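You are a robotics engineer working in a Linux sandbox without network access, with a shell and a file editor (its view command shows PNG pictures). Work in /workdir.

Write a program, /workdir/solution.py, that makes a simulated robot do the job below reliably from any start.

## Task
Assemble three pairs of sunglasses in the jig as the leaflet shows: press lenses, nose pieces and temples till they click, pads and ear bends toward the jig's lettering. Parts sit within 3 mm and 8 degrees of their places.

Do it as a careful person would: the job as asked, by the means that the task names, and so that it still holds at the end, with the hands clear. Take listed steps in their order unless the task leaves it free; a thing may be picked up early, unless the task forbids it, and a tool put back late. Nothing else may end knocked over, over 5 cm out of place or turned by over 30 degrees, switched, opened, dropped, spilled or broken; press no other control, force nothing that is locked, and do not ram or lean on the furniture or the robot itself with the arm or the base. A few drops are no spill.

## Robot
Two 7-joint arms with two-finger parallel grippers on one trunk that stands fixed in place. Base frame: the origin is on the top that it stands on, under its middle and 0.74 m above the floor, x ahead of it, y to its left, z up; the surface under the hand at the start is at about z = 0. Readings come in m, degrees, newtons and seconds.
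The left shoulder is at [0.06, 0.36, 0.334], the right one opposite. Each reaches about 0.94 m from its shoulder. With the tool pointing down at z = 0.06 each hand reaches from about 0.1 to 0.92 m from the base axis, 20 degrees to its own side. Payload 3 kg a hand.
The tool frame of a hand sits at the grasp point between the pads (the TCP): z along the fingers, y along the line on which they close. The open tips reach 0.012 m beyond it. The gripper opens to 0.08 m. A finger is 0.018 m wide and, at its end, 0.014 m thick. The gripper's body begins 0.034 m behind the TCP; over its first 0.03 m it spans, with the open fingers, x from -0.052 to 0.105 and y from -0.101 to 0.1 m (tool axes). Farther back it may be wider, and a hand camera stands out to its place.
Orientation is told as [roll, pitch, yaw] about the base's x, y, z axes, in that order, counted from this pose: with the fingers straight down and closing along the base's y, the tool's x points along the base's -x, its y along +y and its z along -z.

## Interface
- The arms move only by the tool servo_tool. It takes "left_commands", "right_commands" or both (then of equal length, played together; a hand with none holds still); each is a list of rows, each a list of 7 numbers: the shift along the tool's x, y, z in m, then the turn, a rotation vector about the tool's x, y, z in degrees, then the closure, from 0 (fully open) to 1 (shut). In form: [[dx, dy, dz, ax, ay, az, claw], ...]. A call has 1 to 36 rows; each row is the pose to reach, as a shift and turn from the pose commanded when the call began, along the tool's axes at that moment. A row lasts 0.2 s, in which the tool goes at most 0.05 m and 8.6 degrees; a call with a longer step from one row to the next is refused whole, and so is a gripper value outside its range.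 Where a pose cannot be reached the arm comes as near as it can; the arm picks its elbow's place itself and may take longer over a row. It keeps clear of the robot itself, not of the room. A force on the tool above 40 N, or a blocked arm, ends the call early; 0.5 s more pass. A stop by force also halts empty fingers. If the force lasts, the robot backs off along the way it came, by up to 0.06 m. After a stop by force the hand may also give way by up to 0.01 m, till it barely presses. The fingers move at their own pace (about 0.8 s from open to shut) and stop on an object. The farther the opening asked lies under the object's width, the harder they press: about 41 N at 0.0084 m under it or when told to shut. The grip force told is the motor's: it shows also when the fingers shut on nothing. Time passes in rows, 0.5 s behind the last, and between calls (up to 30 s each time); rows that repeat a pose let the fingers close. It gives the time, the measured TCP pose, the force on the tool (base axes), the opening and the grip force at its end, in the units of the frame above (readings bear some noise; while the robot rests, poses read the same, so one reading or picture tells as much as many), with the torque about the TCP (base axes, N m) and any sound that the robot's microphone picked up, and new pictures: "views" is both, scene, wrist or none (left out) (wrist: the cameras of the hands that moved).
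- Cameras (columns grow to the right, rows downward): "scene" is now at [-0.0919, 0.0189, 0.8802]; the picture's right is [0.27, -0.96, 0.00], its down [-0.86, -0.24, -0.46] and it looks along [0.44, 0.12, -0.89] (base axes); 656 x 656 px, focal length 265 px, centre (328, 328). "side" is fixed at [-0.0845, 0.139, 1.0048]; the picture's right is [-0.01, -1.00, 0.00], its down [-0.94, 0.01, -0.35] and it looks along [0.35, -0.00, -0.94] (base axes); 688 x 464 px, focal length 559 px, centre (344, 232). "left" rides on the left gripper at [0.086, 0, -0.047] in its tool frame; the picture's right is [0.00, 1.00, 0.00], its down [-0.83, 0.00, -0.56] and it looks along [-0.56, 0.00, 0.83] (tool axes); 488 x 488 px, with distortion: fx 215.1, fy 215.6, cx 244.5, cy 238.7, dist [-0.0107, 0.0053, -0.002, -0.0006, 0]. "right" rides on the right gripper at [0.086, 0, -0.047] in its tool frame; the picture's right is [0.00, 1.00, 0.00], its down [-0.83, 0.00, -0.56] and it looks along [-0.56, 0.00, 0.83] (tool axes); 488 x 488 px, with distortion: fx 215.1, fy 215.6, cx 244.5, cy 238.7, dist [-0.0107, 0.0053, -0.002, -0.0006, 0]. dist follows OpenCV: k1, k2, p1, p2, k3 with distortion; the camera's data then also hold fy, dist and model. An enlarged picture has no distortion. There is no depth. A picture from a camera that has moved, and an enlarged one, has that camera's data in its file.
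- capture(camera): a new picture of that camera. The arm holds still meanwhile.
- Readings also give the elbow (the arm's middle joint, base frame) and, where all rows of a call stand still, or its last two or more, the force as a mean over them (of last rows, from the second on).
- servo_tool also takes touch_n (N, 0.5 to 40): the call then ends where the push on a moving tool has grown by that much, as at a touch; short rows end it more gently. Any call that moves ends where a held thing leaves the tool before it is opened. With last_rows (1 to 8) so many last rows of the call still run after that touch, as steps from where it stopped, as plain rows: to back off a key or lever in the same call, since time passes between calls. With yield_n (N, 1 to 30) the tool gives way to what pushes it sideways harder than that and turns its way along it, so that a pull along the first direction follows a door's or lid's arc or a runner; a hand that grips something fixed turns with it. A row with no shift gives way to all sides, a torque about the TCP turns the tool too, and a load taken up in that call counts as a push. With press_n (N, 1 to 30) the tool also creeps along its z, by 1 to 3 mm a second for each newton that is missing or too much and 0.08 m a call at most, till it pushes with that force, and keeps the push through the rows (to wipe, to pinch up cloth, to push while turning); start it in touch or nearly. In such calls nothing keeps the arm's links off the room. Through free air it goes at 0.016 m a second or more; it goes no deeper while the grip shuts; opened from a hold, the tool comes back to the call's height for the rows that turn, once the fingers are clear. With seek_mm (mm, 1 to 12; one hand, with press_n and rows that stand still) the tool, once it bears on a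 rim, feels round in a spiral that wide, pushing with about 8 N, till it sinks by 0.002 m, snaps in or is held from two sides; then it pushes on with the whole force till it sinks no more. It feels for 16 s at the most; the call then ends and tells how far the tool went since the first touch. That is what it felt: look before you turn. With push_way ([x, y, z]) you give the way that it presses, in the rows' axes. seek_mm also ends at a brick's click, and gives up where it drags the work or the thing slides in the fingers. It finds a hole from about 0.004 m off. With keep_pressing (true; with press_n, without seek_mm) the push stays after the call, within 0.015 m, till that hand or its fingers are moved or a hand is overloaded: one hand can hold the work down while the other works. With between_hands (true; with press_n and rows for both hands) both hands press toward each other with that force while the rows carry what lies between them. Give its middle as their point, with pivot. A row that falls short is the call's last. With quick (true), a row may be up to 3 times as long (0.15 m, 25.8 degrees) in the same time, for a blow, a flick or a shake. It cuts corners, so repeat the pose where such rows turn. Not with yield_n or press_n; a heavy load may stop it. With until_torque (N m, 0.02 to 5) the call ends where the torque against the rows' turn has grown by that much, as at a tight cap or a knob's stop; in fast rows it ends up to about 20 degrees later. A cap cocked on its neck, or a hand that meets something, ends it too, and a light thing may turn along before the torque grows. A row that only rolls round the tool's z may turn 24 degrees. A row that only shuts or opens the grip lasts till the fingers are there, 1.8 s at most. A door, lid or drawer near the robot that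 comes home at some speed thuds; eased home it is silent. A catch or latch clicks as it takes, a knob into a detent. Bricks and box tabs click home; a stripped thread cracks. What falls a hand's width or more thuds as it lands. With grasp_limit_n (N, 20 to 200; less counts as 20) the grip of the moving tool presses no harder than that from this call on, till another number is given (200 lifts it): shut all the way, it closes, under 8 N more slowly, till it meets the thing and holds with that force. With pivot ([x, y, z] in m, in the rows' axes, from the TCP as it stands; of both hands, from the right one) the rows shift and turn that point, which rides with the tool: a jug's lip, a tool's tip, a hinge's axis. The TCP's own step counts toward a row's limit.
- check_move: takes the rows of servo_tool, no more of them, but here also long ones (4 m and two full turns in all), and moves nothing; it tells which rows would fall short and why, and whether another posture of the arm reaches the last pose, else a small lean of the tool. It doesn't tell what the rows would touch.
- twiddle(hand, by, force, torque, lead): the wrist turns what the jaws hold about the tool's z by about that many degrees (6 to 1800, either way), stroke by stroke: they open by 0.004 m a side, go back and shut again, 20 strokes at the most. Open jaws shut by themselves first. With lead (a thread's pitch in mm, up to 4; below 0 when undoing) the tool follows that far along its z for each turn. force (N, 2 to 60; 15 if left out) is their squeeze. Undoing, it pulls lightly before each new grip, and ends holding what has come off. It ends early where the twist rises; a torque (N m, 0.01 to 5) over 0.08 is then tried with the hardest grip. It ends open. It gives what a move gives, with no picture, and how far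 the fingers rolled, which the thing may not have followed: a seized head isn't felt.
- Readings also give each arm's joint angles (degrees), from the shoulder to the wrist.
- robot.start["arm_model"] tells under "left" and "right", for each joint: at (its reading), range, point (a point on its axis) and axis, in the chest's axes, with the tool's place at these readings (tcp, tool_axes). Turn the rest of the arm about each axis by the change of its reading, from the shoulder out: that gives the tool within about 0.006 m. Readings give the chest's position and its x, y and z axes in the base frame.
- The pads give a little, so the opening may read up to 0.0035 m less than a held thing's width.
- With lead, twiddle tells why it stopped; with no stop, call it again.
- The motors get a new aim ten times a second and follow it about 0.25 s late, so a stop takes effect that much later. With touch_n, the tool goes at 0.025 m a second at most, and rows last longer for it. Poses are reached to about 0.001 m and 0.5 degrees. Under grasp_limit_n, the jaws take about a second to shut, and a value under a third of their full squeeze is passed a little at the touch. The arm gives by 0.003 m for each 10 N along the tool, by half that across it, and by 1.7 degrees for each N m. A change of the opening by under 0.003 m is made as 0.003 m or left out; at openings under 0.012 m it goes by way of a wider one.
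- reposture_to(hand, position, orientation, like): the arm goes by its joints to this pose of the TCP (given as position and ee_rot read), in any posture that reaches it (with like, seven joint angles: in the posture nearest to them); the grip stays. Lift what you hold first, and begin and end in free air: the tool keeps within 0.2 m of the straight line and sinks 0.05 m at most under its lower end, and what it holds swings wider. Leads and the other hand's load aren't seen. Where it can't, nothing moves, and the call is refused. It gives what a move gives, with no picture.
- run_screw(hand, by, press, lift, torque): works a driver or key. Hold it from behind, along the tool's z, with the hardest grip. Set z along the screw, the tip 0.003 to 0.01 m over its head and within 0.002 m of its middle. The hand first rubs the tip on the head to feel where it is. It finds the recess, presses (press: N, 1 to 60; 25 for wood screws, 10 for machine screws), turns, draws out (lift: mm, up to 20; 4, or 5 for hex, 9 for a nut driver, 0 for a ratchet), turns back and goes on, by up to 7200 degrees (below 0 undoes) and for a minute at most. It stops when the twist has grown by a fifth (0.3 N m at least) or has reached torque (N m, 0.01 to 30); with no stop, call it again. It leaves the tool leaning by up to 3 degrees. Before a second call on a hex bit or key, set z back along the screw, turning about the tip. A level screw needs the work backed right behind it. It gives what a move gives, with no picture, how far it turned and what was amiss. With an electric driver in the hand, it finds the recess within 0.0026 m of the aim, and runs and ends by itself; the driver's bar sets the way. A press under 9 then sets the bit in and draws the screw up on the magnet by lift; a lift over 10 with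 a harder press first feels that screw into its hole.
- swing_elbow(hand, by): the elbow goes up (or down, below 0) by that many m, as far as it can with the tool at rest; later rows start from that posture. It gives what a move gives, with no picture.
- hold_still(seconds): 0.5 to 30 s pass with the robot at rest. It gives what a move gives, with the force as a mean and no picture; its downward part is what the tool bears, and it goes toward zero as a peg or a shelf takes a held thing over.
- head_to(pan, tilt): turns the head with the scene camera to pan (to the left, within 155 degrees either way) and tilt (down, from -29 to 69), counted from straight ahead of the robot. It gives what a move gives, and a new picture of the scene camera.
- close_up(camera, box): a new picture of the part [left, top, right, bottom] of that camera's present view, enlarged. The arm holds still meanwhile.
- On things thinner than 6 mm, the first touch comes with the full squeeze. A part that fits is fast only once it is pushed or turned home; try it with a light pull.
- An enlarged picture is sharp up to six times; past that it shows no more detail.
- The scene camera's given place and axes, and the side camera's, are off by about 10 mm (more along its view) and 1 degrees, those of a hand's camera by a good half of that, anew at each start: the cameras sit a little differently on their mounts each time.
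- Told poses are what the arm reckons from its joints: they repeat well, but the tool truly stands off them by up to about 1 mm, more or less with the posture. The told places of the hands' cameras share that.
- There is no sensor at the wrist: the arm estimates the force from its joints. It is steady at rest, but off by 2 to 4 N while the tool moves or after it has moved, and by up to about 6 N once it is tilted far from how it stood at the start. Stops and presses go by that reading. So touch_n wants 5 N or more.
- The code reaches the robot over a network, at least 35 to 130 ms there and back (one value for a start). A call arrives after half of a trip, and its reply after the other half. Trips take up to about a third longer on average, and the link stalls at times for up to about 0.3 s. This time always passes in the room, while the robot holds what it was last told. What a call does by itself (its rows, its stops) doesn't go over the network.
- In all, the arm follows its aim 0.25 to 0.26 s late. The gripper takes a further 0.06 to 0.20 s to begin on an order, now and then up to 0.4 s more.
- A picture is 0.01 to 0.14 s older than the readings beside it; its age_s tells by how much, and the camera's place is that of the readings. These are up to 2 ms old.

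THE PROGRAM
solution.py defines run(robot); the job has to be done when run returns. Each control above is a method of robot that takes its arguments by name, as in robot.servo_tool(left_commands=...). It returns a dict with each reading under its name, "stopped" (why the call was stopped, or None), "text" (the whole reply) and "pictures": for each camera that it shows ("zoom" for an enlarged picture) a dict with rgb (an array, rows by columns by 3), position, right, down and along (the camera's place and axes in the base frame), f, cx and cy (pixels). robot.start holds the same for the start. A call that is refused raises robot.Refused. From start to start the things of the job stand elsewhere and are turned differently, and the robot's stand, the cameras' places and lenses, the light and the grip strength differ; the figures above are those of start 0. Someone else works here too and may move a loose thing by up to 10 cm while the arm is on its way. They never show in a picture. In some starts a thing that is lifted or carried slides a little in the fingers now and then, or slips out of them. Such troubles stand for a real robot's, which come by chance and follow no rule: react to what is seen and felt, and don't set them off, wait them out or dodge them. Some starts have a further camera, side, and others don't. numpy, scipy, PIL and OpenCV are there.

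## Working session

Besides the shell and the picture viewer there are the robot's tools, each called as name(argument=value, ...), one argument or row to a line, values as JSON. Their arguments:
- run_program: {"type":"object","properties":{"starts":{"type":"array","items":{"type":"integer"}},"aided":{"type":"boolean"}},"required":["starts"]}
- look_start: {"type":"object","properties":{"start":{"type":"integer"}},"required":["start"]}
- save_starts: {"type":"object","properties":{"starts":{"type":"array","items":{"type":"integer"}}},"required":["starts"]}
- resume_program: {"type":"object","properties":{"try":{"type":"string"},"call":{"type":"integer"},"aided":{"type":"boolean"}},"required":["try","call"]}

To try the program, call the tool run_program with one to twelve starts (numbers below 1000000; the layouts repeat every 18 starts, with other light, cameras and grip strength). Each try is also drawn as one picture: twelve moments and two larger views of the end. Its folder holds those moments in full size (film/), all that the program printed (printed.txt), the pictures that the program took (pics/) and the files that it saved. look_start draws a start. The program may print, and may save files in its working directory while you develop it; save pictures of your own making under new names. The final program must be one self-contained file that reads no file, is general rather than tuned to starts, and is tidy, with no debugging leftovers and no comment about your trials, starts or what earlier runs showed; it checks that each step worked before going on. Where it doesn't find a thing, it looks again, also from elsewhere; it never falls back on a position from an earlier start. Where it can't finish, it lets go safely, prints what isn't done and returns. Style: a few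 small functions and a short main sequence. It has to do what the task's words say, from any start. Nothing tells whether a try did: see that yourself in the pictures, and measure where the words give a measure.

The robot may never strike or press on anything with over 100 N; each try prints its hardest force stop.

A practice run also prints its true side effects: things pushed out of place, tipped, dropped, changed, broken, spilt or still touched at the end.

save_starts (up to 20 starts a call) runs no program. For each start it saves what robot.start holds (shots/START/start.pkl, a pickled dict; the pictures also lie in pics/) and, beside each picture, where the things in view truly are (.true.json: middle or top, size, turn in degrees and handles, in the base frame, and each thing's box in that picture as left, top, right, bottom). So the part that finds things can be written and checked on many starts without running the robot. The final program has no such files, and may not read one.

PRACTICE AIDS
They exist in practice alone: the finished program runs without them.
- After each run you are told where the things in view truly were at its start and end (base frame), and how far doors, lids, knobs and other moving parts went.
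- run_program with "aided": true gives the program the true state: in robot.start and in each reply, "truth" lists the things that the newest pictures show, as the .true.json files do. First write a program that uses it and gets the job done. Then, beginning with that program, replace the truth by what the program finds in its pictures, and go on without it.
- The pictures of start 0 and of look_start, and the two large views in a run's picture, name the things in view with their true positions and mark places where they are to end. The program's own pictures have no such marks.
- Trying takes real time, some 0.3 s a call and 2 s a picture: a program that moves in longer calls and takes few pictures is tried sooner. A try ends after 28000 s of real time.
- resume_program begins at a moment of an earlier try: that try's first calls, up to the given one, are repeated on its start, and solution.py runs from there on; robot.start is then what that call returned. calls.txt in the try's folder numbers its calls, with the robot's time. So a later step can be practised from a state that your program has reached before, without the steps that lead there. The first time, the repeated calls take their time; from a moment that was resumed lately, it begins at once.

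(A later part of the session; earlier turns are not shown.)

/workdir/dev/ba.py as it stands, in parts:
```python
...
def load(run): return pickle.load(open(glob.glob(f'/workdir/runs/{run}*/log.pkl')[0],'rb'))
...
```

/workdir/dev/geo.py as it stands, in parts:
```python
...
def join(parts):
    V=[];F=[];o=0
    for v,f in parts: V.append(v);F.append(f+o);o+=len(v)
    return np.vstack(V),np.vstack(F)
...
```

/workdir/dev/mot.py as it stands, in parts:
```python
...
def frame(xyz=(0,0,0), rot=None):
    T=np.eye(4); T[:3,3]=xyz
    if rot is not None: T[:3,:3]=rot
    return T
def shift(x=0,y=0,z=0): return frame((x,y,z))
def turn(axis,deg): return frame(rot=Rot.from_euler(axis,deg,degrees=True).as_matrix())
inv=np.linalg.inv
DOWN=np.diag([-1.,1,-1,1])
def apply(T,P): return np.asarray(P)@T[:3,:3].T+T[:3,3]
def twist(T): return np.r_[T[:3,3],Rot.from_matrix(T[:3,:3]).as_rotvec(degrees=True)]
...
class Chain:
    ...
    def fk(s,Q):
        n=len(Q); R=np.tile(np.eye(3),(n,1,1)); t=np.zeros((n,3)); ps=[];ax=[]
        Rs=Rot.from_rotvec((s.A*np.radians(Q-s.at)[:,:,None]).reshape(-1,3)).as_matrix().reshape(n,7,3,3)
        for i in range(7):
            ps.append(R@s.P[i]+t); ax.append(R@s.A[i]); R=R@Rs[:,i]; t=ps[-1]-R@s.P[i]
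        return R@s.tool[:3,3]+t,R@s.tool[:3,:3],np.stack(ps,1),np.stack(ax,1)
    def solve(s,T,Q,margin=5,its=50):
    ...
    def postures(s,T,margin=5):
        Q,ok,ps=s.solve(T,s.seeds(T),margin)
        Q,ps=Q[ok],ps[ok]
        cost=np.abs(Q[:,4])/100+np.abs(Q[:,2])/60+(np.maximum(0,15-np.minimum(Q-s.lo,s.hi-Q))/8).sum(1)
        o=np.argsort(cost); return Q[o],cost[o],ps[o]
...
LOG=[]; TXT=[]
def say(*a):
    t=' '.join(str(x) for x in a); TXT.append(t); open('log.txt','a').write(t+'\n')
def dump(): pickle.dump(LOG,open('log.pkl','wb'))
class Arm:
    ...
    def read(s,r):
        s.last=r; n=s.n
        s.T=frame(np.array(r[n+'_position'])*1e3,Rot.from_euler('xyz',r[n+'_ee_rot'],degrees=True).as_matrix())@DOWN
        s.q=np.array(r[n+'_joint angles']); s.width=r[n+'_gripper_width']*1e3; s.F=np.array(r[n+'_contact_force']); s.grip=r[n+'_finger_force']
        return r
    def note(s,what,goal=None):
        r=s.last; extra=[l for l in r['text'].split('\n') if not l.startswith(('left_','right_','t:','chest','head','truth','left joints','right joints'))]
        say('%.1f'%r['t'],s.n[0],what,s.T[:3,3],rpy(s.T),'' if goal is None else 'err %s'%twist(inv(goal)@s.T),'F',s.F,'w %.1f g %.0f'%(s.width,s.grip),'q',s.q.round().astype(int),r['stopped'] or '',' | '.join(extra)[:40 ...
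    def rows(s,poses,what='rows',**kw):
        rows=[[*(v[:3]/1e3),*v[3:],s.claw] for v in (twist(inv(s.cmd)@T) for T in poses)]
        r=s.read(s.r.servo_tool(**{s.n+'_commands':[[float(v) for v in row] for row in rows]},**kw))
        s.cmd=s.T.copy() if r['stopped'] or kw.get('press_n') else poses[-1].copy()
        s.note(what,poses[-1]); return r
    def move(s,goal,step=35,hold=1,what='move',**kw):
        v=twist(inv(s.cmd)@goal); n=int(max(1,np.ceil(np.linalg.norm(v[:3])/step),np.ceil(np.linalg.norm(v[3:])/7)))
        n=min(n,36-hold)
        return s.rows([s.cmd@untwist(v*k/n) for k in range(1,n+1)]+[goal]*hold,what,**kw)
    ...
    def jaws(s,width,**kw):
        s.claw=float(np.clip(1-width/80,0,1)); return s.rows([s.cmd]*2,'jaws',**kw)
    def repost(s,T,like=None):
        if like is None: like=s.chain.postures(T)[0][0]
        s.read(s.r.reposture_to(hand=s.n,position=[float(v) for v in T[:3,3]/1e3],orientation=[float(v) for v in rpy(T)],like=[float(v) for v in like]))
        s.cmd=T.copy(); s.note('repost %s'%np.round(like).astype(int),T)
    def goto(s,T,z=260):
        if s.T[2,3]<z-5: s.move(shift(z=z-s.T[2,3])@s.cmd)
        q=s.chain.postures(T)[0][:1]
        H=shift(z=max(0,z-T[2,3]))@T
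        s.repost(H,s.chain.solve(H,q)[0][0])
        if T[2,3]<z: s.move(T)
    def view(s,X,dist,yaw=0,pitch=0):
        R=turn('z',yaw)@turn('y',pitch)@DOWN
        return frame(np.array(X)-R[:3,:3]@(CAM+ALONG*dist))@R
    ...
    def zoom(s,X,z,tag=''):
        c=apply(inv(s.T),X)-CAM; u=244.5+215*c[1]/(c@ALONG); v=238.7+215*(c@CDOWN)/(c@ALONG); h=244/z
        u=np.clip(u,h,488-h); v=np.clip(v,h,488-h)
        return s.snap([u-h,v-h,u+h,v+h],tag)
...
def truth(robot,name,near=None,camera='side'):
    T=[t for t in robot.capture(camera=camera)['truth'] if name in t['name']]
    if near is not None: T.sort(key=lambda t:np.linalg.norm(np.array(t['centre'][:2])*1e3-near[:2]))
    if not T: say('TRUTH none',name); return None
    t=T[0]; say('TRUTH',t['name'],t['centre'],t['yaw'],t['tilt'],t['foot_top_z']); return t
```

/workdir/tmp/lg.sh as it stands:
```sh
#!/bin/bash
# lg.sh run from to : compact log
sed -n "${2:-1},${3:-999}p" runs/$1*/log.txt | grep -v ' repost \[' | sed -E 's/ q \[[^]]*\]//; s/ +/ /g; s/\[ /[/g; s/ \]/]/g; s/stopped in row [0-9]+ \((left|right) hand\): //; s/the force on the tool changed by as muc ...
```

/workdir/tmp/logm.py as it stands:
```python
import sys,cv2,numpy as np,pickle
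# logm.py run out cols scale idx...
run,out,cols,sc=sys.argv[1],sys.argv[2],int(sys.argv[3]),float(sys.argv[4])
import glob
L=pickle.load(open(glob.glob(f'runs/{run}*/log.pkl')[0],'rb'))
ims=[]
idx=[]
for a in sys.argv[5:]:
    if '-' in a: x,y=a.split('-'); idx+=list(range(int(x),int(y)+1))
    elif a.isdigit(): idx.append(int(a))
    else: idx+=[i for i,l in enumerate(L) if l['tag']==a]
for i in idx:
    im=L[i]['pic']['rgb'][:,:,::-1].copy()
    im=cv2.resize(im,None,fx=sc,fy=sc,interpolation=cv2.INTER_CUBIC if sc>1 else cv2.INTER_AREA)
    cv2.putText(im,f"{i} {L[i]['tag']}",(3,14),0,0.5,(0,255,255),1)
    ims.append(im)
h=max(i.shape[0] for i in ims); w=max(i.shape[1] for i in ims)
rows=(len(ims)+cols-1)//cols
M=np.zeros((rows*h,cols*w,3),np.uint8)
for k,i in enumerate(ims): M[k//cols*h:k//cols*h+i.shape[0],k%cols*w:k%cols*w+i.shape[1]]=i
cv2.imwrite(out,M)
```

```bash
cd /workdir; tmp/lg.sh 009 1 200 330 | sed -E 's/ err \[[^]]*\]//; s/the commanded pose now.*//' | sed -n '1,3p;5p;15,72p'; python tmp/logm.py 009 tmp/a.png 5 0.6 0 3-9 10 14-16 17 21-23
```

```text
['chest position', 'chest axes', 'head pan, tilt', 'truth', 'pictures', 'arm_model']
53.4 r jaws [365.1 20.6 199.6] [-0.1 -0. 179.8] F [-0.5 -0.3 -0.2] w 52.1 g 0 
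56.6 r move [232.5 128.3 83.4] [0.2 0.1 161.] F [-1. -0.2 0.3] w 52.1 g 0 
59.1 r move [195.4 268.1 82.7] [0.1 0. 161.] F [-1. -0.2 0.1] w 52.1 g 0 right hand out of reach, approached as far as the arm can: row 5 (row 5: the arm would meet the robot's body; short by 0.01 m and 0.0 degrees)
78.1 r move [436.8 20.3 86.8] [0.1 0.1 -0.2] F [0.6 -0.6 1.2] w 52.1 g 0 
TRUTH black sunglass front [0.437, 0.02, 0.019] -90.0 0 [0.013, 0.025]
79.6 r jaws [436.8 20.4 86.5] [0.1 0.2 -0.2] F [0.5 -0.5 1.2] w 44.1 g 0 
80.7 r move [436.4 20.1 150.] [0.1 0.1 -0.2] F [-1.1 -0.6 -0.1] w 44.1 g 0 
85.2 r move [365.2 -140.6 55.6] [-0.2 -0.1 89.9] F [-0.6 0.6 1.6] w 44.1 g 0 
86.2 r move [364.9 -140.5 35.3] [-0.2 -0.1 89.9] F [-0.8 -0.8 1.] w 44.1 g 0 
87.8 r jaws [364.9 -140.6 35.2] [-0.2 -0.1 89.9] F [-0.9 -0.8 1.1] w 32.7 g 17 
89.0 r move [364.2 -140.2 75.4] [-0.1 0. 89.9] F [-0.4 0.3 -0.2] w 32.7 g 17 
TRUTH oval blue lens [0.364, -0.14, 0.064] -90.0 0 [0.062, 0.066]
90.9 r move [293. -12.9 70.8] [-0.1 -0.1 89.9] F [-1.3 -1.1 0.6] w 32.7 g 17 
91.8 r move [292.8 -13.2 39.] [-0.2 -0.1 90.] F [-0.7 -0.1 1.9] w 32.7 g 18 
93.0 r move [292.1 -13.8 31.4] [-0.1 0. 89.9] F [-1.3 0.1 1.7] w 32.7 g 17 the force on the tool passed its limit at 40 N (the readings are from after the stop); the commanded pose is now the measured one stops so far: 1, the hardest at 40 N | stopped in row 2 (right hand): the force on the tool pas
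TRUTH oval blue lens [0.292, -0.013, 0.02] -90.0 0 [0.018, 0.022]
94.3 r jaws [292.1 -13.8 31.3] [-0.1 0. 89.9] F [-1.2 0.1 1.6] w 41.8 g 0 stops so far: 1, the hardest at 40 N
95.2 r move [292.6 -13.6 61.5] [-0.1 -0.1 89.9] F [-0.8 -0.9 0.] w 41.8 g 0 stops so far: 1, the hardest at 40 N
TRUTH oval blue lens [0.293, -0.013, 0.017] -90.0 0 [0.015, 0.019]
98.1 r jaws [292.6 -13.6 61.2] [-0.1 -0.1 89.9] F [-0.8 -1. 0.] w 0.0 g 19 stops so far: 1, the hardest at 40 N
99.0 r move [293.5 -13.2 41.5] [-0.1 0. 89.9] F [-0.6 -0.4 0.3] w 0.0 g 20 stops so far: 1, the hardest at 40 N
100.3 r move [293.4 -13.1 31.6] [-0.1 0. 90.] F [-0.8 -0.4 1.4] w 0.0 g 20 TOUCH 
101.5 r move [293.6 -12.8 31.4] [-0.1 -0.1 90.] F [-1.5 -1.4 7.] w 0.0 g 20 stops so far: 1, the hardest at 40 N
102.7 r move [293.6 -12.7 31.3] [-0.1 -0.1 90.] F [-2.8 -3.5 12.7] w 0.0 g 20 stops so far: 1, the hardest at 40 N
103.8 r move [293.7 -12.7 31.2] [-0.2 -0.2 90.] F [-3.9 -2.4 17.5] w 0.0 g 20 stops so far: 1, the hardest at 40 N
105.0 r move [293.8 -12.6 31.1] [-0.2 -0.2 90.1] F [-5.2 -4.2 23.2] w 0.0 g 20 stops so far: 1, the hardest at 40 N
106.1 r move [293.5 -12.7 30.] [-0.2 -0.2 90.1] F [-6.7 -5.8 26.4] w 0.0 g 20 heard: snap | stops so far: 1, the hardest at 40 N
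107.2 r move [293.5 -12.7 30.] [-0.2 -0.1 90.] F [-7. -9.5 32.5] w 0.0 g 19 stops so far: 1, the hardest at 40 N
108.3 r move [293.5 -12.6 30.2] [-0.2 0. 90.1] F [-0.7 -0.7 1.8] w 0.0 g 0 the force on the tool passed its limit at 40 N (the readings are from after the stop); the commanded pose is now the measured one stops so far: 2, the hardest at 40 N | stopped in row 3 (right hand): the force on the too
109.2 r move [292.6 -13. 61.2] [-0.2 -0.1 90.] F [0.1 -1.1 0.4] w 0.0 g 0 stops so far: 2, the hardest at 40 N
TRUTH oval blue lens [0.293, -0.013, 0.016] -90.0 0 [0.014, 0.018]
110.7 r jaws [292.7 -13. 61.2] [-0.2 -0.1 90.] F [0.1 -1.1 0.5] w 54.7 g 0 stops so far: 2, the hardest at 40 N
112.1 r move [292.8 -13.4 150.] [-0.2 -0.1 90.] F [0.5 -0.3 0.] w 54.7 g 0 stops so far: 2, the hardest at 40 N
114.9 r move [437.4 -140.2 55.6] [-0.1 0. 90.] F [-2.5 0.3 1.8] w 54.7 g 0 stops so far: 2, the hardest at 40 N
115.9 r move [436.8 -139.7 35.5] [-0.1 0. 90.] F [-1. -0.3 1.1] w 54.7 g 0 stops so far: 2, the hardest at 40 N
117.5 r jaws [436.8 -139.8 35.6] [-0.1 0. 90.] F [-1.2 -0.2 1.2] w 43.7 g 17 stops so far: 2, the hardest at 40 N
118.7 r move [437.2 -140.3 75.5] [-0.1 0. 90.] F [-1. -0.2 0.9] w 43.7 g 18 stops so far: 2, the hardest at 40 N
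TRUTH round brown lens [0.437, -0.141, 0.064] -90.0 0 [0.062, 0.066]
120.5 r move [364.8 -12.7 71.] [-0.1 -0.1 90.] F [-0.9 -0.7 0.8] w 43.7 g 18 stops so far: 2, the hardest at 40 N
121.5 r move [364.8 -13.2 38.8] [-0.1 0. 90.] F [-1.5 -0.2 1.1] w 43.7 g 17 stops so far: 2, the hardest at 40 N
122.8 r move [365.3 -13.1 31.4] [-0.1 0. 90.] F [-1.9 -0.1 1.3] w 43.7 g 18 TOUCH 
TRUTH round brown lens [0.365, -0.014, 0.02] -90.0 0 [0.018, 0.022]
124.0 r jaws [365.3 -13.2 31.3] [-0.1 0. 90.] F [-1.6 0.1 0.5] w 52.8 g 0 stops so far: 2, the hardest at 40 N
125.0 r move [364.9 -12.7 61.9] [-0.1 -0.1 90.] F [-0.7 -0.4 0.] w 52.8 g 0 stops so far: 2, the hardest at 40 N
TRUTH round brown lens [0.365, -0.013, 0.017] -91.0 0 [0.015, 0.019]
128.2 r jaws [365. -13.5 61.5] [-0.1 0. 90.] F [-0.8 -0.4 0.3] w 0.0 g 0 stops so far: 2, the hardest at 40 N
129.1 r move [364.9 -13.5 41.3] [0. 0. 90.] F [0. -0.5 0.5] w 0.0 g 0 stops so far: 2, the hardest at 40 N
130.4 r move [365.2 -13.3 30.7] [-0.1 0. 90.] F [-0.5 0.6 1.2] w 0.0 g 0 TOUCH 
131.6 r move [365.3 -13.1 30.5] [-0.1 -0.1 90.] F [-1.4 -0.2 4.2] w 0.0 g 0 stops so far: 2, the hardest at 40 N
132.8 r move [365.5 -13. 30.4] [-0.1 -0.1 90.] F [-2.3 -1.4 9.2] w 0.0 g 0 stops so far: 2, the hardest at 40 N
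133.9 r move [365.7 -12.8 30.4] [-0.1 -0.1 90.] F [-3.5 -2.8 14.5] w 0.0 g 1 stops so far: 2, the hardest at 40 N
135.0 r move [365.7 -12.8 30.3] [-0.1 -0.2 90.1] F [-5.2 -2.3 19.3] w 0.0 g 0 stops so far: 2, the hardest at 40 N
136.2 r move [365.7 -12.8 30.3] [-0.1 -0.2 90.1] F [-6.5 -3.7 24.6] w 0.0 g 0 stops so far: 2, the hardest at 40 N
137.3 r move [365.6 -12.9 30.1] [-0.1 -0.2 90.1] F [-7.9 -5.2 30.] w 0.0 g 0 stops so far: 2, the hardest at 40 N
138.5 r move [365.6 -12.9 30.] [-0.2 -0.2 90.1] F [-9.2 -6.9 35.4] w 0.0 g 0 stops so far: 2, the hardest at 40 N
139.6 r move [364.8 -13.9 61.6] [-0.1 -0.1 90.] F [-0.4 0.8 0.1] w 0.0 g 0 stops so far: 2, the hardest at 40 N
TRUTH round brown lens [0.365, -0.013, 0.016] -91.0 0 [0.014, 0.018]
141.1 r jaws [364.8 -13.9 61.5] [-0.1 0. 90.] F [-0.3 0.6 0.] w 47.9 g 0 stops so far: 2, the hardest at 40 N
142.4 r move [365.3 -13. 150.3] [-0.1 -0.1 90.] F [-1. -0.9 -0.6] w 47.9 g 0 stops so far: 2, the hardest at 40 N
145.4 r move [292.3 -140.2 55.4] [0. 0. 90.2] F [-1.3 0.1 0.8] w 47.9 g 0 stops so far: 2, the hardest at 40 N
146.4 r move [293.2 -140. 35.7] [0. 0. 90.2] F [-1.1 0.7 0.5] w 47.9 g 0 stops so far: 2, the hardest at 40 N
```

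View /workdir/tmp/a.png

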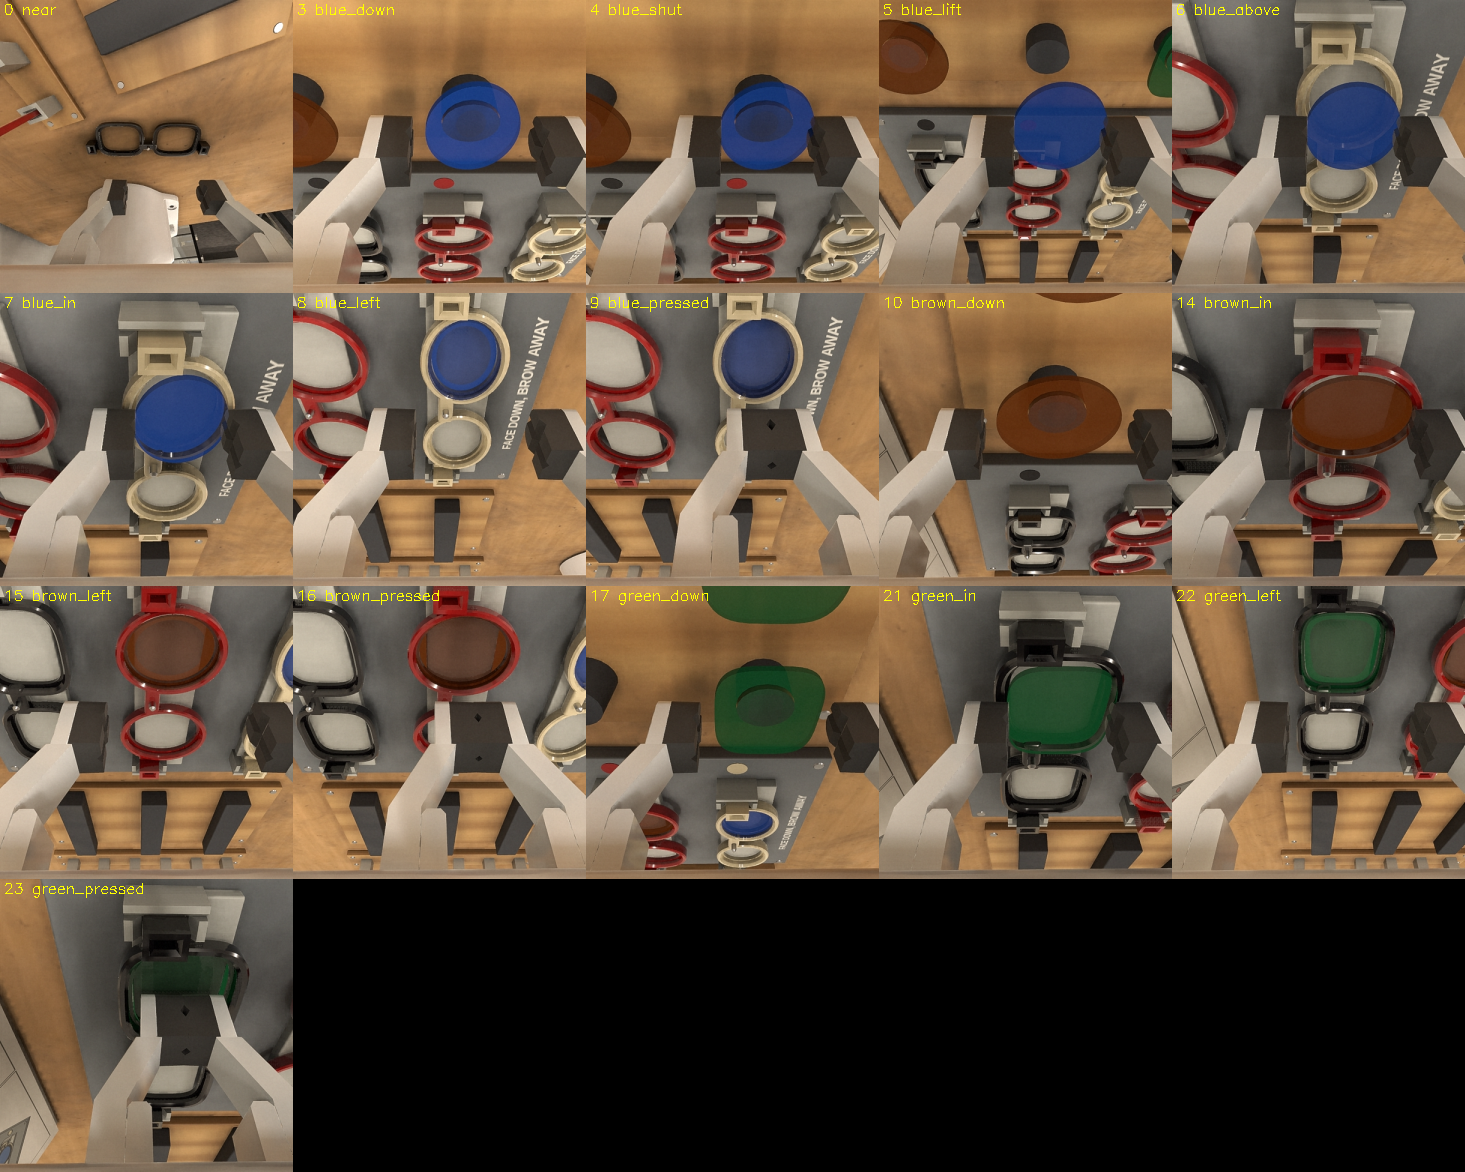

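```bash
cd /workdir; f=runs/009*/log.txt; sed -n 4p $f; grep -n "heard" $f | cut -c1-30,150-520; tail -n 16 $f | sed -E 's/ q \[[^]]*\]//; s/ +/ /g; s/ err \[[^]]*\]//' | cut -c1-420; sed -n 7,9p $f | cut -c1-330
```

```text
56.6 r move [232.5 128.3  83.4] [  0.2   0.1 161. ] err [-0.57 -0.12 -0.2  -0.2   0.1   0.  ] F [-1.  -0.2  0.3] w 52.1 g 0 q [ 69  21   2 134  -1  26 -89]  
41:106.1 r move [293.5 -12.7  ]  heard: snap | stops so far: 1, the hardest at 40 N
63:130.4 r move [365.2 -13.3   stopped in row 2 (right hand): the force on the tool changed by as much as was asked; the commanded pose now lies on the row's line, as far along as the tool got heard: snap | stops so far: 2, the hardest at 40 N | stopped in row 2 (right hand): the force on the tool changed by as much as was asked; the commanded pose now lies on the row's line, as far along as the to
90:161.0 r move [437.  -13.3   stopped in row 2 (right hand): the force on the tool changed by as much as was asked; the commanded pose now lies on the row's line, as far along as the tool got heard: snap | stops so far: 2, the hardest at 40 N | stopped in row 2 (right hand): the force on the tool changed by as much as was asked; the commanded pose now lies on the row's line, as far along as the to
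TRUTH square green lens [0.437, -0.013, 0.02] -90.0 0 [0.018, 0.022]
154.9 r jaws [436.6 -13.4 31.5] [ 0. 0. 90.2] F [-0.6 0. 0.7] w 46.0 g 0 stops so far: 2, the hardest at 40 N
155.9 r move [436.3 -12.8 61.5] [ 0. 0. 90.2] F [-1. 0.2 0.4] w 46.0 g 0 stops so far: 2, the hardest at 40 N
TRUTH square green lens [0.437, -0.013, 0.017] -90.0 0 [0.015, 0.019]
158.8 r jaws [436.3 -12.7 61.3] [ 0. 0. 90.2] F [-1.1 0.1 0.4] w 0.0 g 7 stops so far: 2, the hardest at 40 N
159.7 r move [437. -12.9 40.9] [ 0. 0. 90.2] F [-0.7 -0.5 1.1] w 0.0 g 8 stops so far: 2, the hardest at 40 N
161.0 r move [437. -13.3 31.3] [ 0. 0. 90.2] F [-0.3 -0.2 0.4] w 0.0 g 8 stopped in row 2 (right hand): the force on the tool changed by as much as was asked; the commanded pose now lies on the row's line, as far along as the tool got heard: snap | stops so far: 2, the hardest at 40 N | stopped in row 2 (right hand): the force on the tool changed by as much as was asked; the commanded pose now lies on the row's line,
162.2 r move [437.2 -13.1 30.3] [ 0. 0. 90.2] F [-0.7 -0.7 3.3] w 0.0 g 8 stops so far: 2, the hardest at 40 N
163.3 r move [437.2 -13.1 30.2] [ 0. 0. 90.2] F [-2.3 -2. 8.2] w 0.0 g 8 stops so far: 2, the hardest at 40 N
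164.5 r move [437.2 -13.1 30.2] [ 0. 0. 90.2] F [-3.9 -3.7 13.3] w 0.0 g 8 stops so far: 2, the hardest at 40 N
165.6 r move [437.3 -13.1 30.1] [ 0. 0. 90.2] F [-5.4 -5. 18.6] w 0.0 g 8 stops so far: 2, the hardest at 40 N
166.8 r move [437.7 -12.9 29.9] [-0.1 0. 90.2] F [-6. -6.3 23. ] w 0.0 g 7 stops so far: 2, the hardest at 40 N
167.9 r move [437.8 -12.8 29.9] [-0.1 0. 90.2] F [-8.8 -8.3 28.8] w 0.0 g 8 stops so far: 2, the hardest at 40 N
169.1 r move [437.8 -12.8 29.9] [-0.1 0. 90.2] F [-10.5 -9.7 34. ] w 0.0 g 8 stops so far: 2, the hardest at 40 N
169.9 r move [437.4 -13. 30.9] [ 0. 0. 90.2] F [-0.3 -0.1 1.4] w 0.0 g 0 stopped in row 2 (right hand): the force on the tool passed its limit at 40 N (the readings are from after the stop); the commanded pose is now the measured one stops so far: 3, the hardest at 40 N | stopped in row 2 (right hand): the force on the tool passed its limit at 40 N (the readings are from after the stop); the commanded pose is now the
TRUTH square green lens [0.437, -0.013, 0.016] -90.0 0 [0.014, 0.018]
60.3 r move [195.3 268.   23.3] [  0.   0. 161.] err [ 5.43  8.71 -0.1   0.    0.   -0.  ] F [-0.3 -1.   0.9] w 52.1 g 0 q [ 58  46  20 103 -25  36 -67]  
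61.4 r move [195.3 267.5  12.8] [  0.   0. 161.] err [ 5.59  9.18  0.4   0.    0.   -0.  ] F [-0.4 -0.2  1.5] w 52.1 g 0 q [ 58  47  20 102 -26  35 -67]  
63.8 r jaws [195.4 267.6  12.8] [  0.   0. 161.] err [ 5.66  9.05  0.4   0.    0.   -0.  ] F [-0.4 -0.2  1.4] w 23.2 g 18 q [ 58  47  20 102 -26  35 -67]  
```

```bash
cd /workdir; python - <<'EOF'
s=open('dev/mot.py').read()
s=s.replace("'left joints','right joints'))]","'left joints','right joints','stopped in'))]")
s=s.replace("r['stopped'] or '',' | '.join(extra)[:400])","' | '.join(e for e in extra if not e.startswith('stops so'))[:300],(r['stopped'] or '').split('): ')[-1][:45])")
s=s.replace("s.cmd=s.T.copy() if r['stopped'] or kw.get('press_n') else poses[-1].copy()","s.cmd=s.T.copy() if r['stopped'] or kw.get('press_n') or 'out of reach' in r['text'] else poses[-1].copy()")
open('dev/mot.py','w').write(s)
EOF
cat > solution.py <<'EOF'
import sys; sys.path.insert(0,'/workdir/dev')
from mot import *
def run(robot):
    try: main(robot)
    finally: dump()
def hand(A,tag,z=10,k=2.0): A.zoom(apply(A.T,[0,0,z]),k,tag)
def main(robot):
    S=pickle.load(open('/workdir/shots/7/start.pkl','rb'))
    L, R = Arm(robot, 'left',S), Arm(robot, 'right',S)
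    J=np.array([365,20,0.]); R.claw=1
    R.move(shift(z=80)@R.cmd)
    for k,(c,yaw,row) in enumerate((((254,-345),199,-72),((143,-162),224,0))):
        F=shift(*c,0)@turn('z',yaw)@shift(5.8,0,0)
        G=turn('z',-17.6)@shift(-8,-4.05,14)@turn('z',180)@DOWN
        R.jaws(32); R.goto(F@shift(z=20)@G,200); hand(R,'n_over')
        R.move(F@G,step=5,touch_n=5); R.jaws(0,grasp_limit_n=20); hand(R,'n_shut')
        R.move(shift(z=40)@R.cmd); hand(R,'n_lift',k=4)
        N=shift(J[0]+row+8,J[1],13+6.4)
        R.goto(N@shift(z=8)@G,200); hand(R,'n_above',k=4)
        R.move(N@G@shift(z=3),step=1,touch_n=5); hand(R,'n_in',k=4); truth(robot,'nose',R.T[:3,3],camera='right')
        if k==0:
            for f in (8,14,20,26):
                r=R.rows([R.cmd]*6,press_n=f)
                if 'snap' in r['text']: break
            R.jaws(30); R.move(shift(z=30)@R.cmd)
        else:
            R.jaws(30); R.move(shift(z=30)@R.cmd); hand(R,'n_left',k=3); truth(robot,'nose',R.T[:3,3],camera='right')
            R.jaws(0); G=shift(0,0,12)@turn('z',180)@DOWN
            R.move(N@shift(z=16)@G); R.move(N@shift(z=6)@G,step=1,touch_n=5)
            for f in (8,14,20,26,30):
                r=R.rows([R.cmd]*6,press_n=f)
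                if 'snap' in r['text']: break
            R.move(shift(z=30)@R.cmd)
        hand(R,'n_done',k=2); truth(robot,'nose',R.T[:3,3],camera='right')
    R.jaws(24)
    F=shift(J[0]-60,J[1]+347,119)@turn('z',-90)@turn('y',-3); G=turn('z',180)@DOWN
    R.goto(F@shift(z=50)@G,260); R.move(F@G,step=10,touch_n=5); hand(R,'t_down',50,1.5)
    R.jaws(0,grasp_limit_n=200); hand(R,'t_shut',50,1.5)
    R.move(shift(z=50)@R.cmd,step=5); hand(R,'t_lift',50,1.5);hand(R,'t_lift',110,6)
    X=np.array([380,-20,400.])
    R.move(shift(z=150)@R.cmd); R.goto(frame(X)@turn('z',180)@DOWN,330)
    L.goto(L.view(X-[0,0,80],200,-90,-50))
    for yaw in (180,135,90):
        R.goto(frame(X)@turn('z',yaw)@DOWN)
        for z,k in ((50,2),(105,6),(60,6),(-10,5)):
            L.zoom(X-[0,0,z],k,f'temple{yaw}'); LOG[-1]['other']=R.T.copy()
        hand(R,f'own{yaw}',110,6)
    L.goto(shift(300,420,480)@DOWN)
EOF
tail -n 2 runs/009*/calls.txt
```

```text
171 170.0 s close_up
172 170.1 s capture
```

resume_program(
  try="009_start7",
  call=170,
  aided=true,
)

```text
start 7: the program crashed; ended at 174 s after 4 calls; force stops 3, the hardest at 40 N; side effects: none; picture: runs/010_start7/film.png
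truly, at the start (base frame, m): black sunglass front middle [0.193, 0.278, 0.006], turned 71.0 degrees; red sunglass front middle [0.348, 0.229, 0.024], turned 162.0 degrees; cream sunglass front middle [0.326, 0.001, 0.019], turned -19.0 degrees; square green lens middle [0.293, -0.14, 0.024], turned -90.0 degrees; black click-in temple middle [0.385, 0.373, 0.078], turned 180.0 degrees; square green lens middle [0.296, -0.205, 0.024], turned -90.0 degrees; black click-in temple middle [0.345, 0.373, 0.078], turned 180.0 degrees; nose piece middle [0.254, -0.345, 0.005], turned 109.0 degrees; round brown lens middle [0.437, -0.14, 0.024], turned -90.0 degrees; red click-in temple middle [0.305, 0.373, 0.078], turned 180.0 degrees; round brown lens middle [0.437, -0.212, 0.024], turned -90.0 degrees; red click-in temple middle [0.265, 0.373, 0.078], turned 180.0 degrees; nose piece middle [0.143, -0.162, 0.005], turned 134.0 degrees; oval blue lens middle [0.365, -0.14, 0.024], turned -90.0 degrees; cream click-in temple middle [0.465, 0.373, 0.078], turned 180.0 degrees; oval blue lens middle [0.369, -0.221, 0.024], turned -83.0 degrees
truly, at the end (base frame, m): black sunglass front middle [0.437, 0.02, 0.019], turned -90.0 degrees; red sunglass front middle [0.365, 0.02, 0.019], turned -90.0 degrees; cream sunglass front middle [0.293, 0.02, 0.019], turned -90.0 degrees; square green lens middle [0.437, -0.013, 0.016], turned -90.0 degrees; black click-in temple middle [0.385, 0.373, 0.078], turned 180.0 degrees; square green lens middle [0.296, -0.205, 0.024], turned -90.0 degrees; black click-in temple middle [0.345, 0.373, 0.078], turned 180.0 degrees; nose piece middle [0.254, -0.345, 0.005], turned 109.0 degrees; round brown lens middle [0.365, -0.013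, 0.016], turned -91.0 degrees; red click-in temple middle [0.305, 0.373, 0.078], turned 180.0 degrees; round brown lens middle [0.437, -0.212, 0.024], turned -90.0 degrees; red click-in temple middle [0.265, 0.373, 0.078], turned 180.0 degrees; nose piece middle [0.143, -0.162, 0.005], turned 134.0 degrees; oval blue lens middle [0.293, -0.013, 0.016], turned -90.0 degrees; cream click-in temple middle [0.465, 0.373, 0.078], turned 180.0 degrees; oval blue lens middle [0.369, -0.221, 0.024], turned -83.0 degrees
Traceback (most recent call last):
  File "solution.py", line 4, in run
    try: main(robot)
         ~~~~^^^^^^^
  File "solution.py", line 15, in main
    R.jaws(32); R.goto(F@shift(z=20)@G,200); hand(R,'n_over')
                ~~~~~~^^^^^^^^^^^^^^^^^^^^^
  File "/workdir/dev/mot.py", line 93, in goto
    s.repost(H,s.chain.solve(H,q)[0][0])
    ~~~~~~~~^^^^^^^^^^^^^^^^^^^^^^^^^^^^
  File "/workdir/dev/mot.py", line 87, in repost
    s.read(s.r.reposture_to(hand=s.n,position=[float(v) for v in T[:3,3]/1e3],orientation=[float(v) for v in rpy(T)],like=[float(v) for v in like]))
           ~~~~~~~~~~~~~~~~^^^^^^^^^^^^^^^^^^^^^^^^^^^^^^^^^^^^^^^^^^^^^^^^^^^^^^^^^^^^^^^^^^^^^^^^^^^^^^^^^^^^^^^^^^^^^^^^^^^^^^^^^^^^^^^^^^^^^^^^
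Refused: it found no way there; nothing moved
```

```bash
cd /workdir; python - <<'EOF'
s=open('dev/mot.py').read()
s=s.replace("""        if s.T[2,3]<z-5: s.move(shift(z=z-s.T[2,3])@s.cmd)
        q=s.chain.postures(T)[0][:1]
        H=shift(z=max(0,z-T[2,3]))@T
        s.repost(H,s.chain.solve(H,q)[0][0])
        if T[2,3]<z: s.move(T)
""","""        up=s.top(s.T,s.q[None],z)[0]
        if up[2,3]>s.T[2,3]+5: s.move(shift(z=up[2,3]-s.T[2,3])@s.cmd)
        H,q=s.top(T,s.chain.postures(T)[0][:1],z)
        x=s.chain.fk(s.q+np.linspace(0,1,12)[:,None]*(q[0]-s.q))[0]; say('path z',x[:,2].round())
        s.repost(H,q[0])
        if T[2,3]<H[2,3]: s.move(T)
    def top(s,T,q,z):
        H=T
        while H[2,3]<z-5:
            N=shift(z=min(20,z-H[2,3]))@H; q2,ok,_=s.chain.solve(N,q,6,10)
            if not ok[0] or np.abs(q2-q).max()>12: break
            H,q=N,q2
        return H,q
""")
open('dev/mot.py','w').write(s)
EOF
```

```text
(no output)
```

resume_program(
  try="009_start7",
  call=170,
  aided=true,
)

```text
start 7: the program crashed; ended at 174 s after 4 calls; force stops 1, the hardest at 40 N; side effects: none; picture: runs/011_start7/film.png
truly, at the start (base frame, m): black sunglass front middle [0.193, 0.278, 0.006], turned 71.0 degrees; red sunglass front middle [0.348, 0.229, 0.024], turned 162.0 degrees; cream sunglass front middle [0.326, 0.001, 0.019], turned -19.0 degrees; square green lens middle [0.293, -0.14, 0.024], turned -90.0 degrees; black click-in temple middle [0.385, 0.373, 0.078], turned 180.0 degrees; square green lens middle [0.296, -0.205, 0.024], turned -90.0 degrees; black click-in temple middle [0.345, 0.373, 0.078], turned 180.0 degrees; nose piece middle [0.254, -0.345, 0.005], turned 109.0 degrees; round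 brown lens middle [0.437, -0.14, 0.024], turned -90.0 degrees; red click-in temple middle [0.305, 0.373, 0.078], turned 180.0 degrees; round brown lens middle [0.437, -0.212, 0.024], turned -90.0 degrees; red click-in temple middle [0.265, 0.373, 0.078], turned 180.0 degrees; nose piece middle [0.143, -0.162, 0.005], turned 134.0 degrees; oval blue lens middle [0.365, -0.14, 0.024], turned -90.0 degrees; cream click-in temple middle [0.465, 0.373, 0.078], turned 180.0 degrees; oval blue lens middle [0.369, -0.221, 0.024], turned -83.0 degrees
truly, at the end (base frame, m): black sunglass front middle [0.437, 0.02, 0.019], turned -90.0 degrees; red sunglass front middle [0.365, 0.02, 0.019], turned -90.0 degrees; cream sunglass front middle [0.293, 0.02, 0.019], turned -90.0 degrees; square green lens middle [0.437, -0.013, 0.016], turned -90.0 degrees; black click-in temple middle [0.385, 0.373, 0.078], turned 180.0 degrees; square green lens middle [0.296, -0.205, 0.024], turned -90.0 degrees; black click-in temple middle [0.345, 0.373, 0.078], turned 180.0 degrees; nose piece middle [0.254, -0.345, 0.005], turned 109.0 degrees; round brown lens middle [0.365, -0.013, 0.016], turned -91.0 degrees; red click-in temple middle [0.305, 0.373, 0.078], turned 180.0 degrees; round brown lens middle [0.437, -0.212, 0.024], turned -90.0 degrees; red click-in temple middle [0.265, 0.373, 0.078], turned 180.0 degrees; nose piece middle [0.143, -0.162, 0.005], turned 134.0 degrees; oval blue lens middle [0.293, -0.013, 0.016], turned -90.0 degrees; cream click-in temple middle [0.465, 0.373, 0.078], turned 180.0 degrees; oval blue lens middle [0.369, -0.221, 0.024], turned -83.0 degrees
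Traceback (most recent call last):
  File "solution.py", line 4, in run
    try: main(robot)
         ~~~~^^^^^^^
  File "solution.py", line 15, in main
    R.jaws(32); R.goto(F@shift(z=20)@G,200); hand(R,'n_over')
                ~~~~~~^^^^^^^^^^^^^^^^^^^^^
  File "/workdir/dev/mot.py", line 94, in goto
    s.repost(H,q[0])
    ~~~~~~~~^^^^^^^^
  File "/workdir/dev/mot.py", line 87, in repost
    s.read(s.r.reposture_to(hand=s.n,position=[float(v) for v in T[:3,3]/1e3],orientation=[float(v) for v in rpy(T)],like=[float(v) for v in like]))
           ~~~~~~~~~~~~~~~~^^^^^^^^^^^^^^^^^^^^^^^^^^^^^^^^^^^^^^^^^^^^^^^^^^^^^^^^^^^^^^^^^^^^^^^^^^^^^^^^^^^^^^^^^^^^^^^^^^^^^^^^^^^^^^^^^^^^^^^^
Refused: it found no way there; nothing moved
```

```bash
cd /workdir; cat runs/011*/log.txt | cut -c1-250; cat > solution.py <<'EOF'
import sys; sys.path.insert(0,'/workdir/dev')
from mot import *
def run(robot):
    try: main(robot)
    finally: dump()
def check(A,poses):
    rows=[twist(inv(A.cmd)@T) for T in poses]
    return A.r.check_move(**{A.n+'_commands':[[*(v[:3]/1e3),*v[3:],0] for v in rows]})['text'][:330]
def main(robot):
    S=pickle.load(open('/workdir/shots/7/start.pkl','rb'))
    L, R = Arm(robot, 'left',S), Arm(robot, 'right',S)
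    R.claw=1; R.move(shift(z=80)@R.cmd)
    P=lambda r,az,z,yaw: shift(60+r*np.cos(np.radians(az)),-360+r*np.sin(np.radians(az)),z)@turn('z',yaw)@DOWN
    for yaw in (0,90,180):
        R.goto(P(380,10,70,yaw),150)
        say('== yaw',yaw,check(R,[P(r,10,70,yaw) for r in range(360,140,-20)]))
        for r in (300,260,220,180):
            R.move(P(r,10,70,yaw),step=10)
        R.move(P(380,10,70,yaw),step=10)
        R.goto(P(380,10,70,yaw),150)
        R.move(P(380,10,100,yaw))
        for r in (300,260,220,180):
            T=P(r,10,90,yaw); Q,c,_=R.chain.postures(T)
            for q in Q[:3]:
                try: R.repost(T,q); break
                except robot.Refused: say('refused',r,q.round())
        R.move(shift(z=-40)@R.cmd)
        R.move(P(380,10,70,yaw),step=10)
    R.goto(P(380,10,200,0),200)
    for z in (260,330,400):
        T=P(300,10,z,0); Q,c,_=R.chain.postures(T); say(z,Q[:1].round())
EOF
```

```text
171.3 r move [437.1 -13.  110.7] [-0.1  0.  90.2] err [-0.2  0.3  0.1  0.1 -0.   0. ] F [-0.3  0.3  0.8] w 0.0 g 0 q [ 30  16  12 135  -7  29 -43]  
172.7 r jaws [437.4 -13.1 110.2] [-0.1  0.  90.2] err [-0.1 -0.   0.6  0.1 -0.   0. ] F [-0.5  0.6  0.7] w 31.9 g 0 q [ 30  17  12 135  -7  29 -43]  
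174.0 r move [437.1 -13.2 199.8] [-0.1  0.  90.2] err [-0.   0.3  0.8  0.1 -0.   0. ] F [-1.8  0.7 -0.4] w 31.9 g 0 q [ 29   5  14 134  -2  41 -46]  
path z [199. 180. 163. 146. 128. 109.  90.  72.  55.  43.  35.  34.]
```

resume_program(
  try="009_start7",
  call=170,
)

```text
start 7: the program ran to its end; ended at 283 s after 62 calls; force stops 1, the hardest at 40 N; side effects: none; picture: runs/012_start7/film.png
truly, at the start (base frame, m): black sunglass front middle [0.193, 0.278, 0.006], turned 71.0 degrees; red sunglass front middle [0.348, 0.229, 0.024], turned 162.0 degrees; cream sunglass front middle [0.326, 0.001, 0.019], turned -19.0 degrees; square green lens middle [0.293, -0.14, 0.024], turned -90.0 degrees; black click-in temple middle [0.385, 0.373, 0.078], turned 180.0 degrees; square green lens middle [0.296, -0.205, 0.024], turned -90.0 degrees; black click-in temple middle [0.345, 0.373, 0.078], turned 180.0 degrees; nose piece middle [0.254, -0.345, 0.005], turned 109.0 degrees; round brown lens middle [0.437, -0.14, 0.024], turned -90.0 degrees; red click-in temple middle [0.305, 0.373, 0.078], turned 180.0 degrees; round brown lens middle [0.437, -0.212, 0.024], turned -90.0 degrees; red click-in temple middle [0.265, 0.373, 0.078], turned 180.0 degrees; nose piece middle [0.143, -0.162, 0.005], turned 134.0 degrees; oval blue lens middle [0.365, -0.14, 0.024], turned -90.0 degrees; cream click-in temple middle [0.465, 0.373, 0.078], turned 180.0 degrees; oval blue lens middle [0.369, -0.221, 0.024], turned -83.0 degrees
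truly, at the end (base frame, m): black sunglass front middle [0.437, 0.02, 0.019], turned -90.0 degrees; red sunglass front middle [0.365, 0.02, 0.019], turned -90.0 degrees; cream sunglass front middle [0.293, 0.02, 0.019], turned -90.0 degrees; square green lens middle [0.437, -0.013, 0.016], turned -90.0 degrees; black click-in temple middle [0.385, 0.373, 0.078], turned 180.0 degrees; square green lens middle [0.296, -0.205, 0.024], turned -90.0 degrees; black click-in temple middle [0.345, 0.373, 0.078], turned 180.0 degrees; nose piece middle [0.254, -0.345, 0.005], turned 109.0 degrees; round brown lens middle [0.365, -0.013, 0.016], turned -91.0 degrees; red click-in temple middle [0.305, 0.373, 0.078], turned 180.0 degrees; round brown lens middle [0.437, -0.212, 0.024], turned -90.0 degrees; red click-in temple middle [0.265, 0.373, 0.078], turned 180.0 degrees; nose piece middle [0.143, -0.162, 0.005], turned 134.0 degrees; oval blue lens middle [0.293, -0.013, 0.016], turned -90.0 degrees; cream click-in temple middle [0.465, 0.373, 0.078], turned 180.0 degrees; oval blue lens middle [0.369, -0.221, 0.024], turned -83.0 degrees
```

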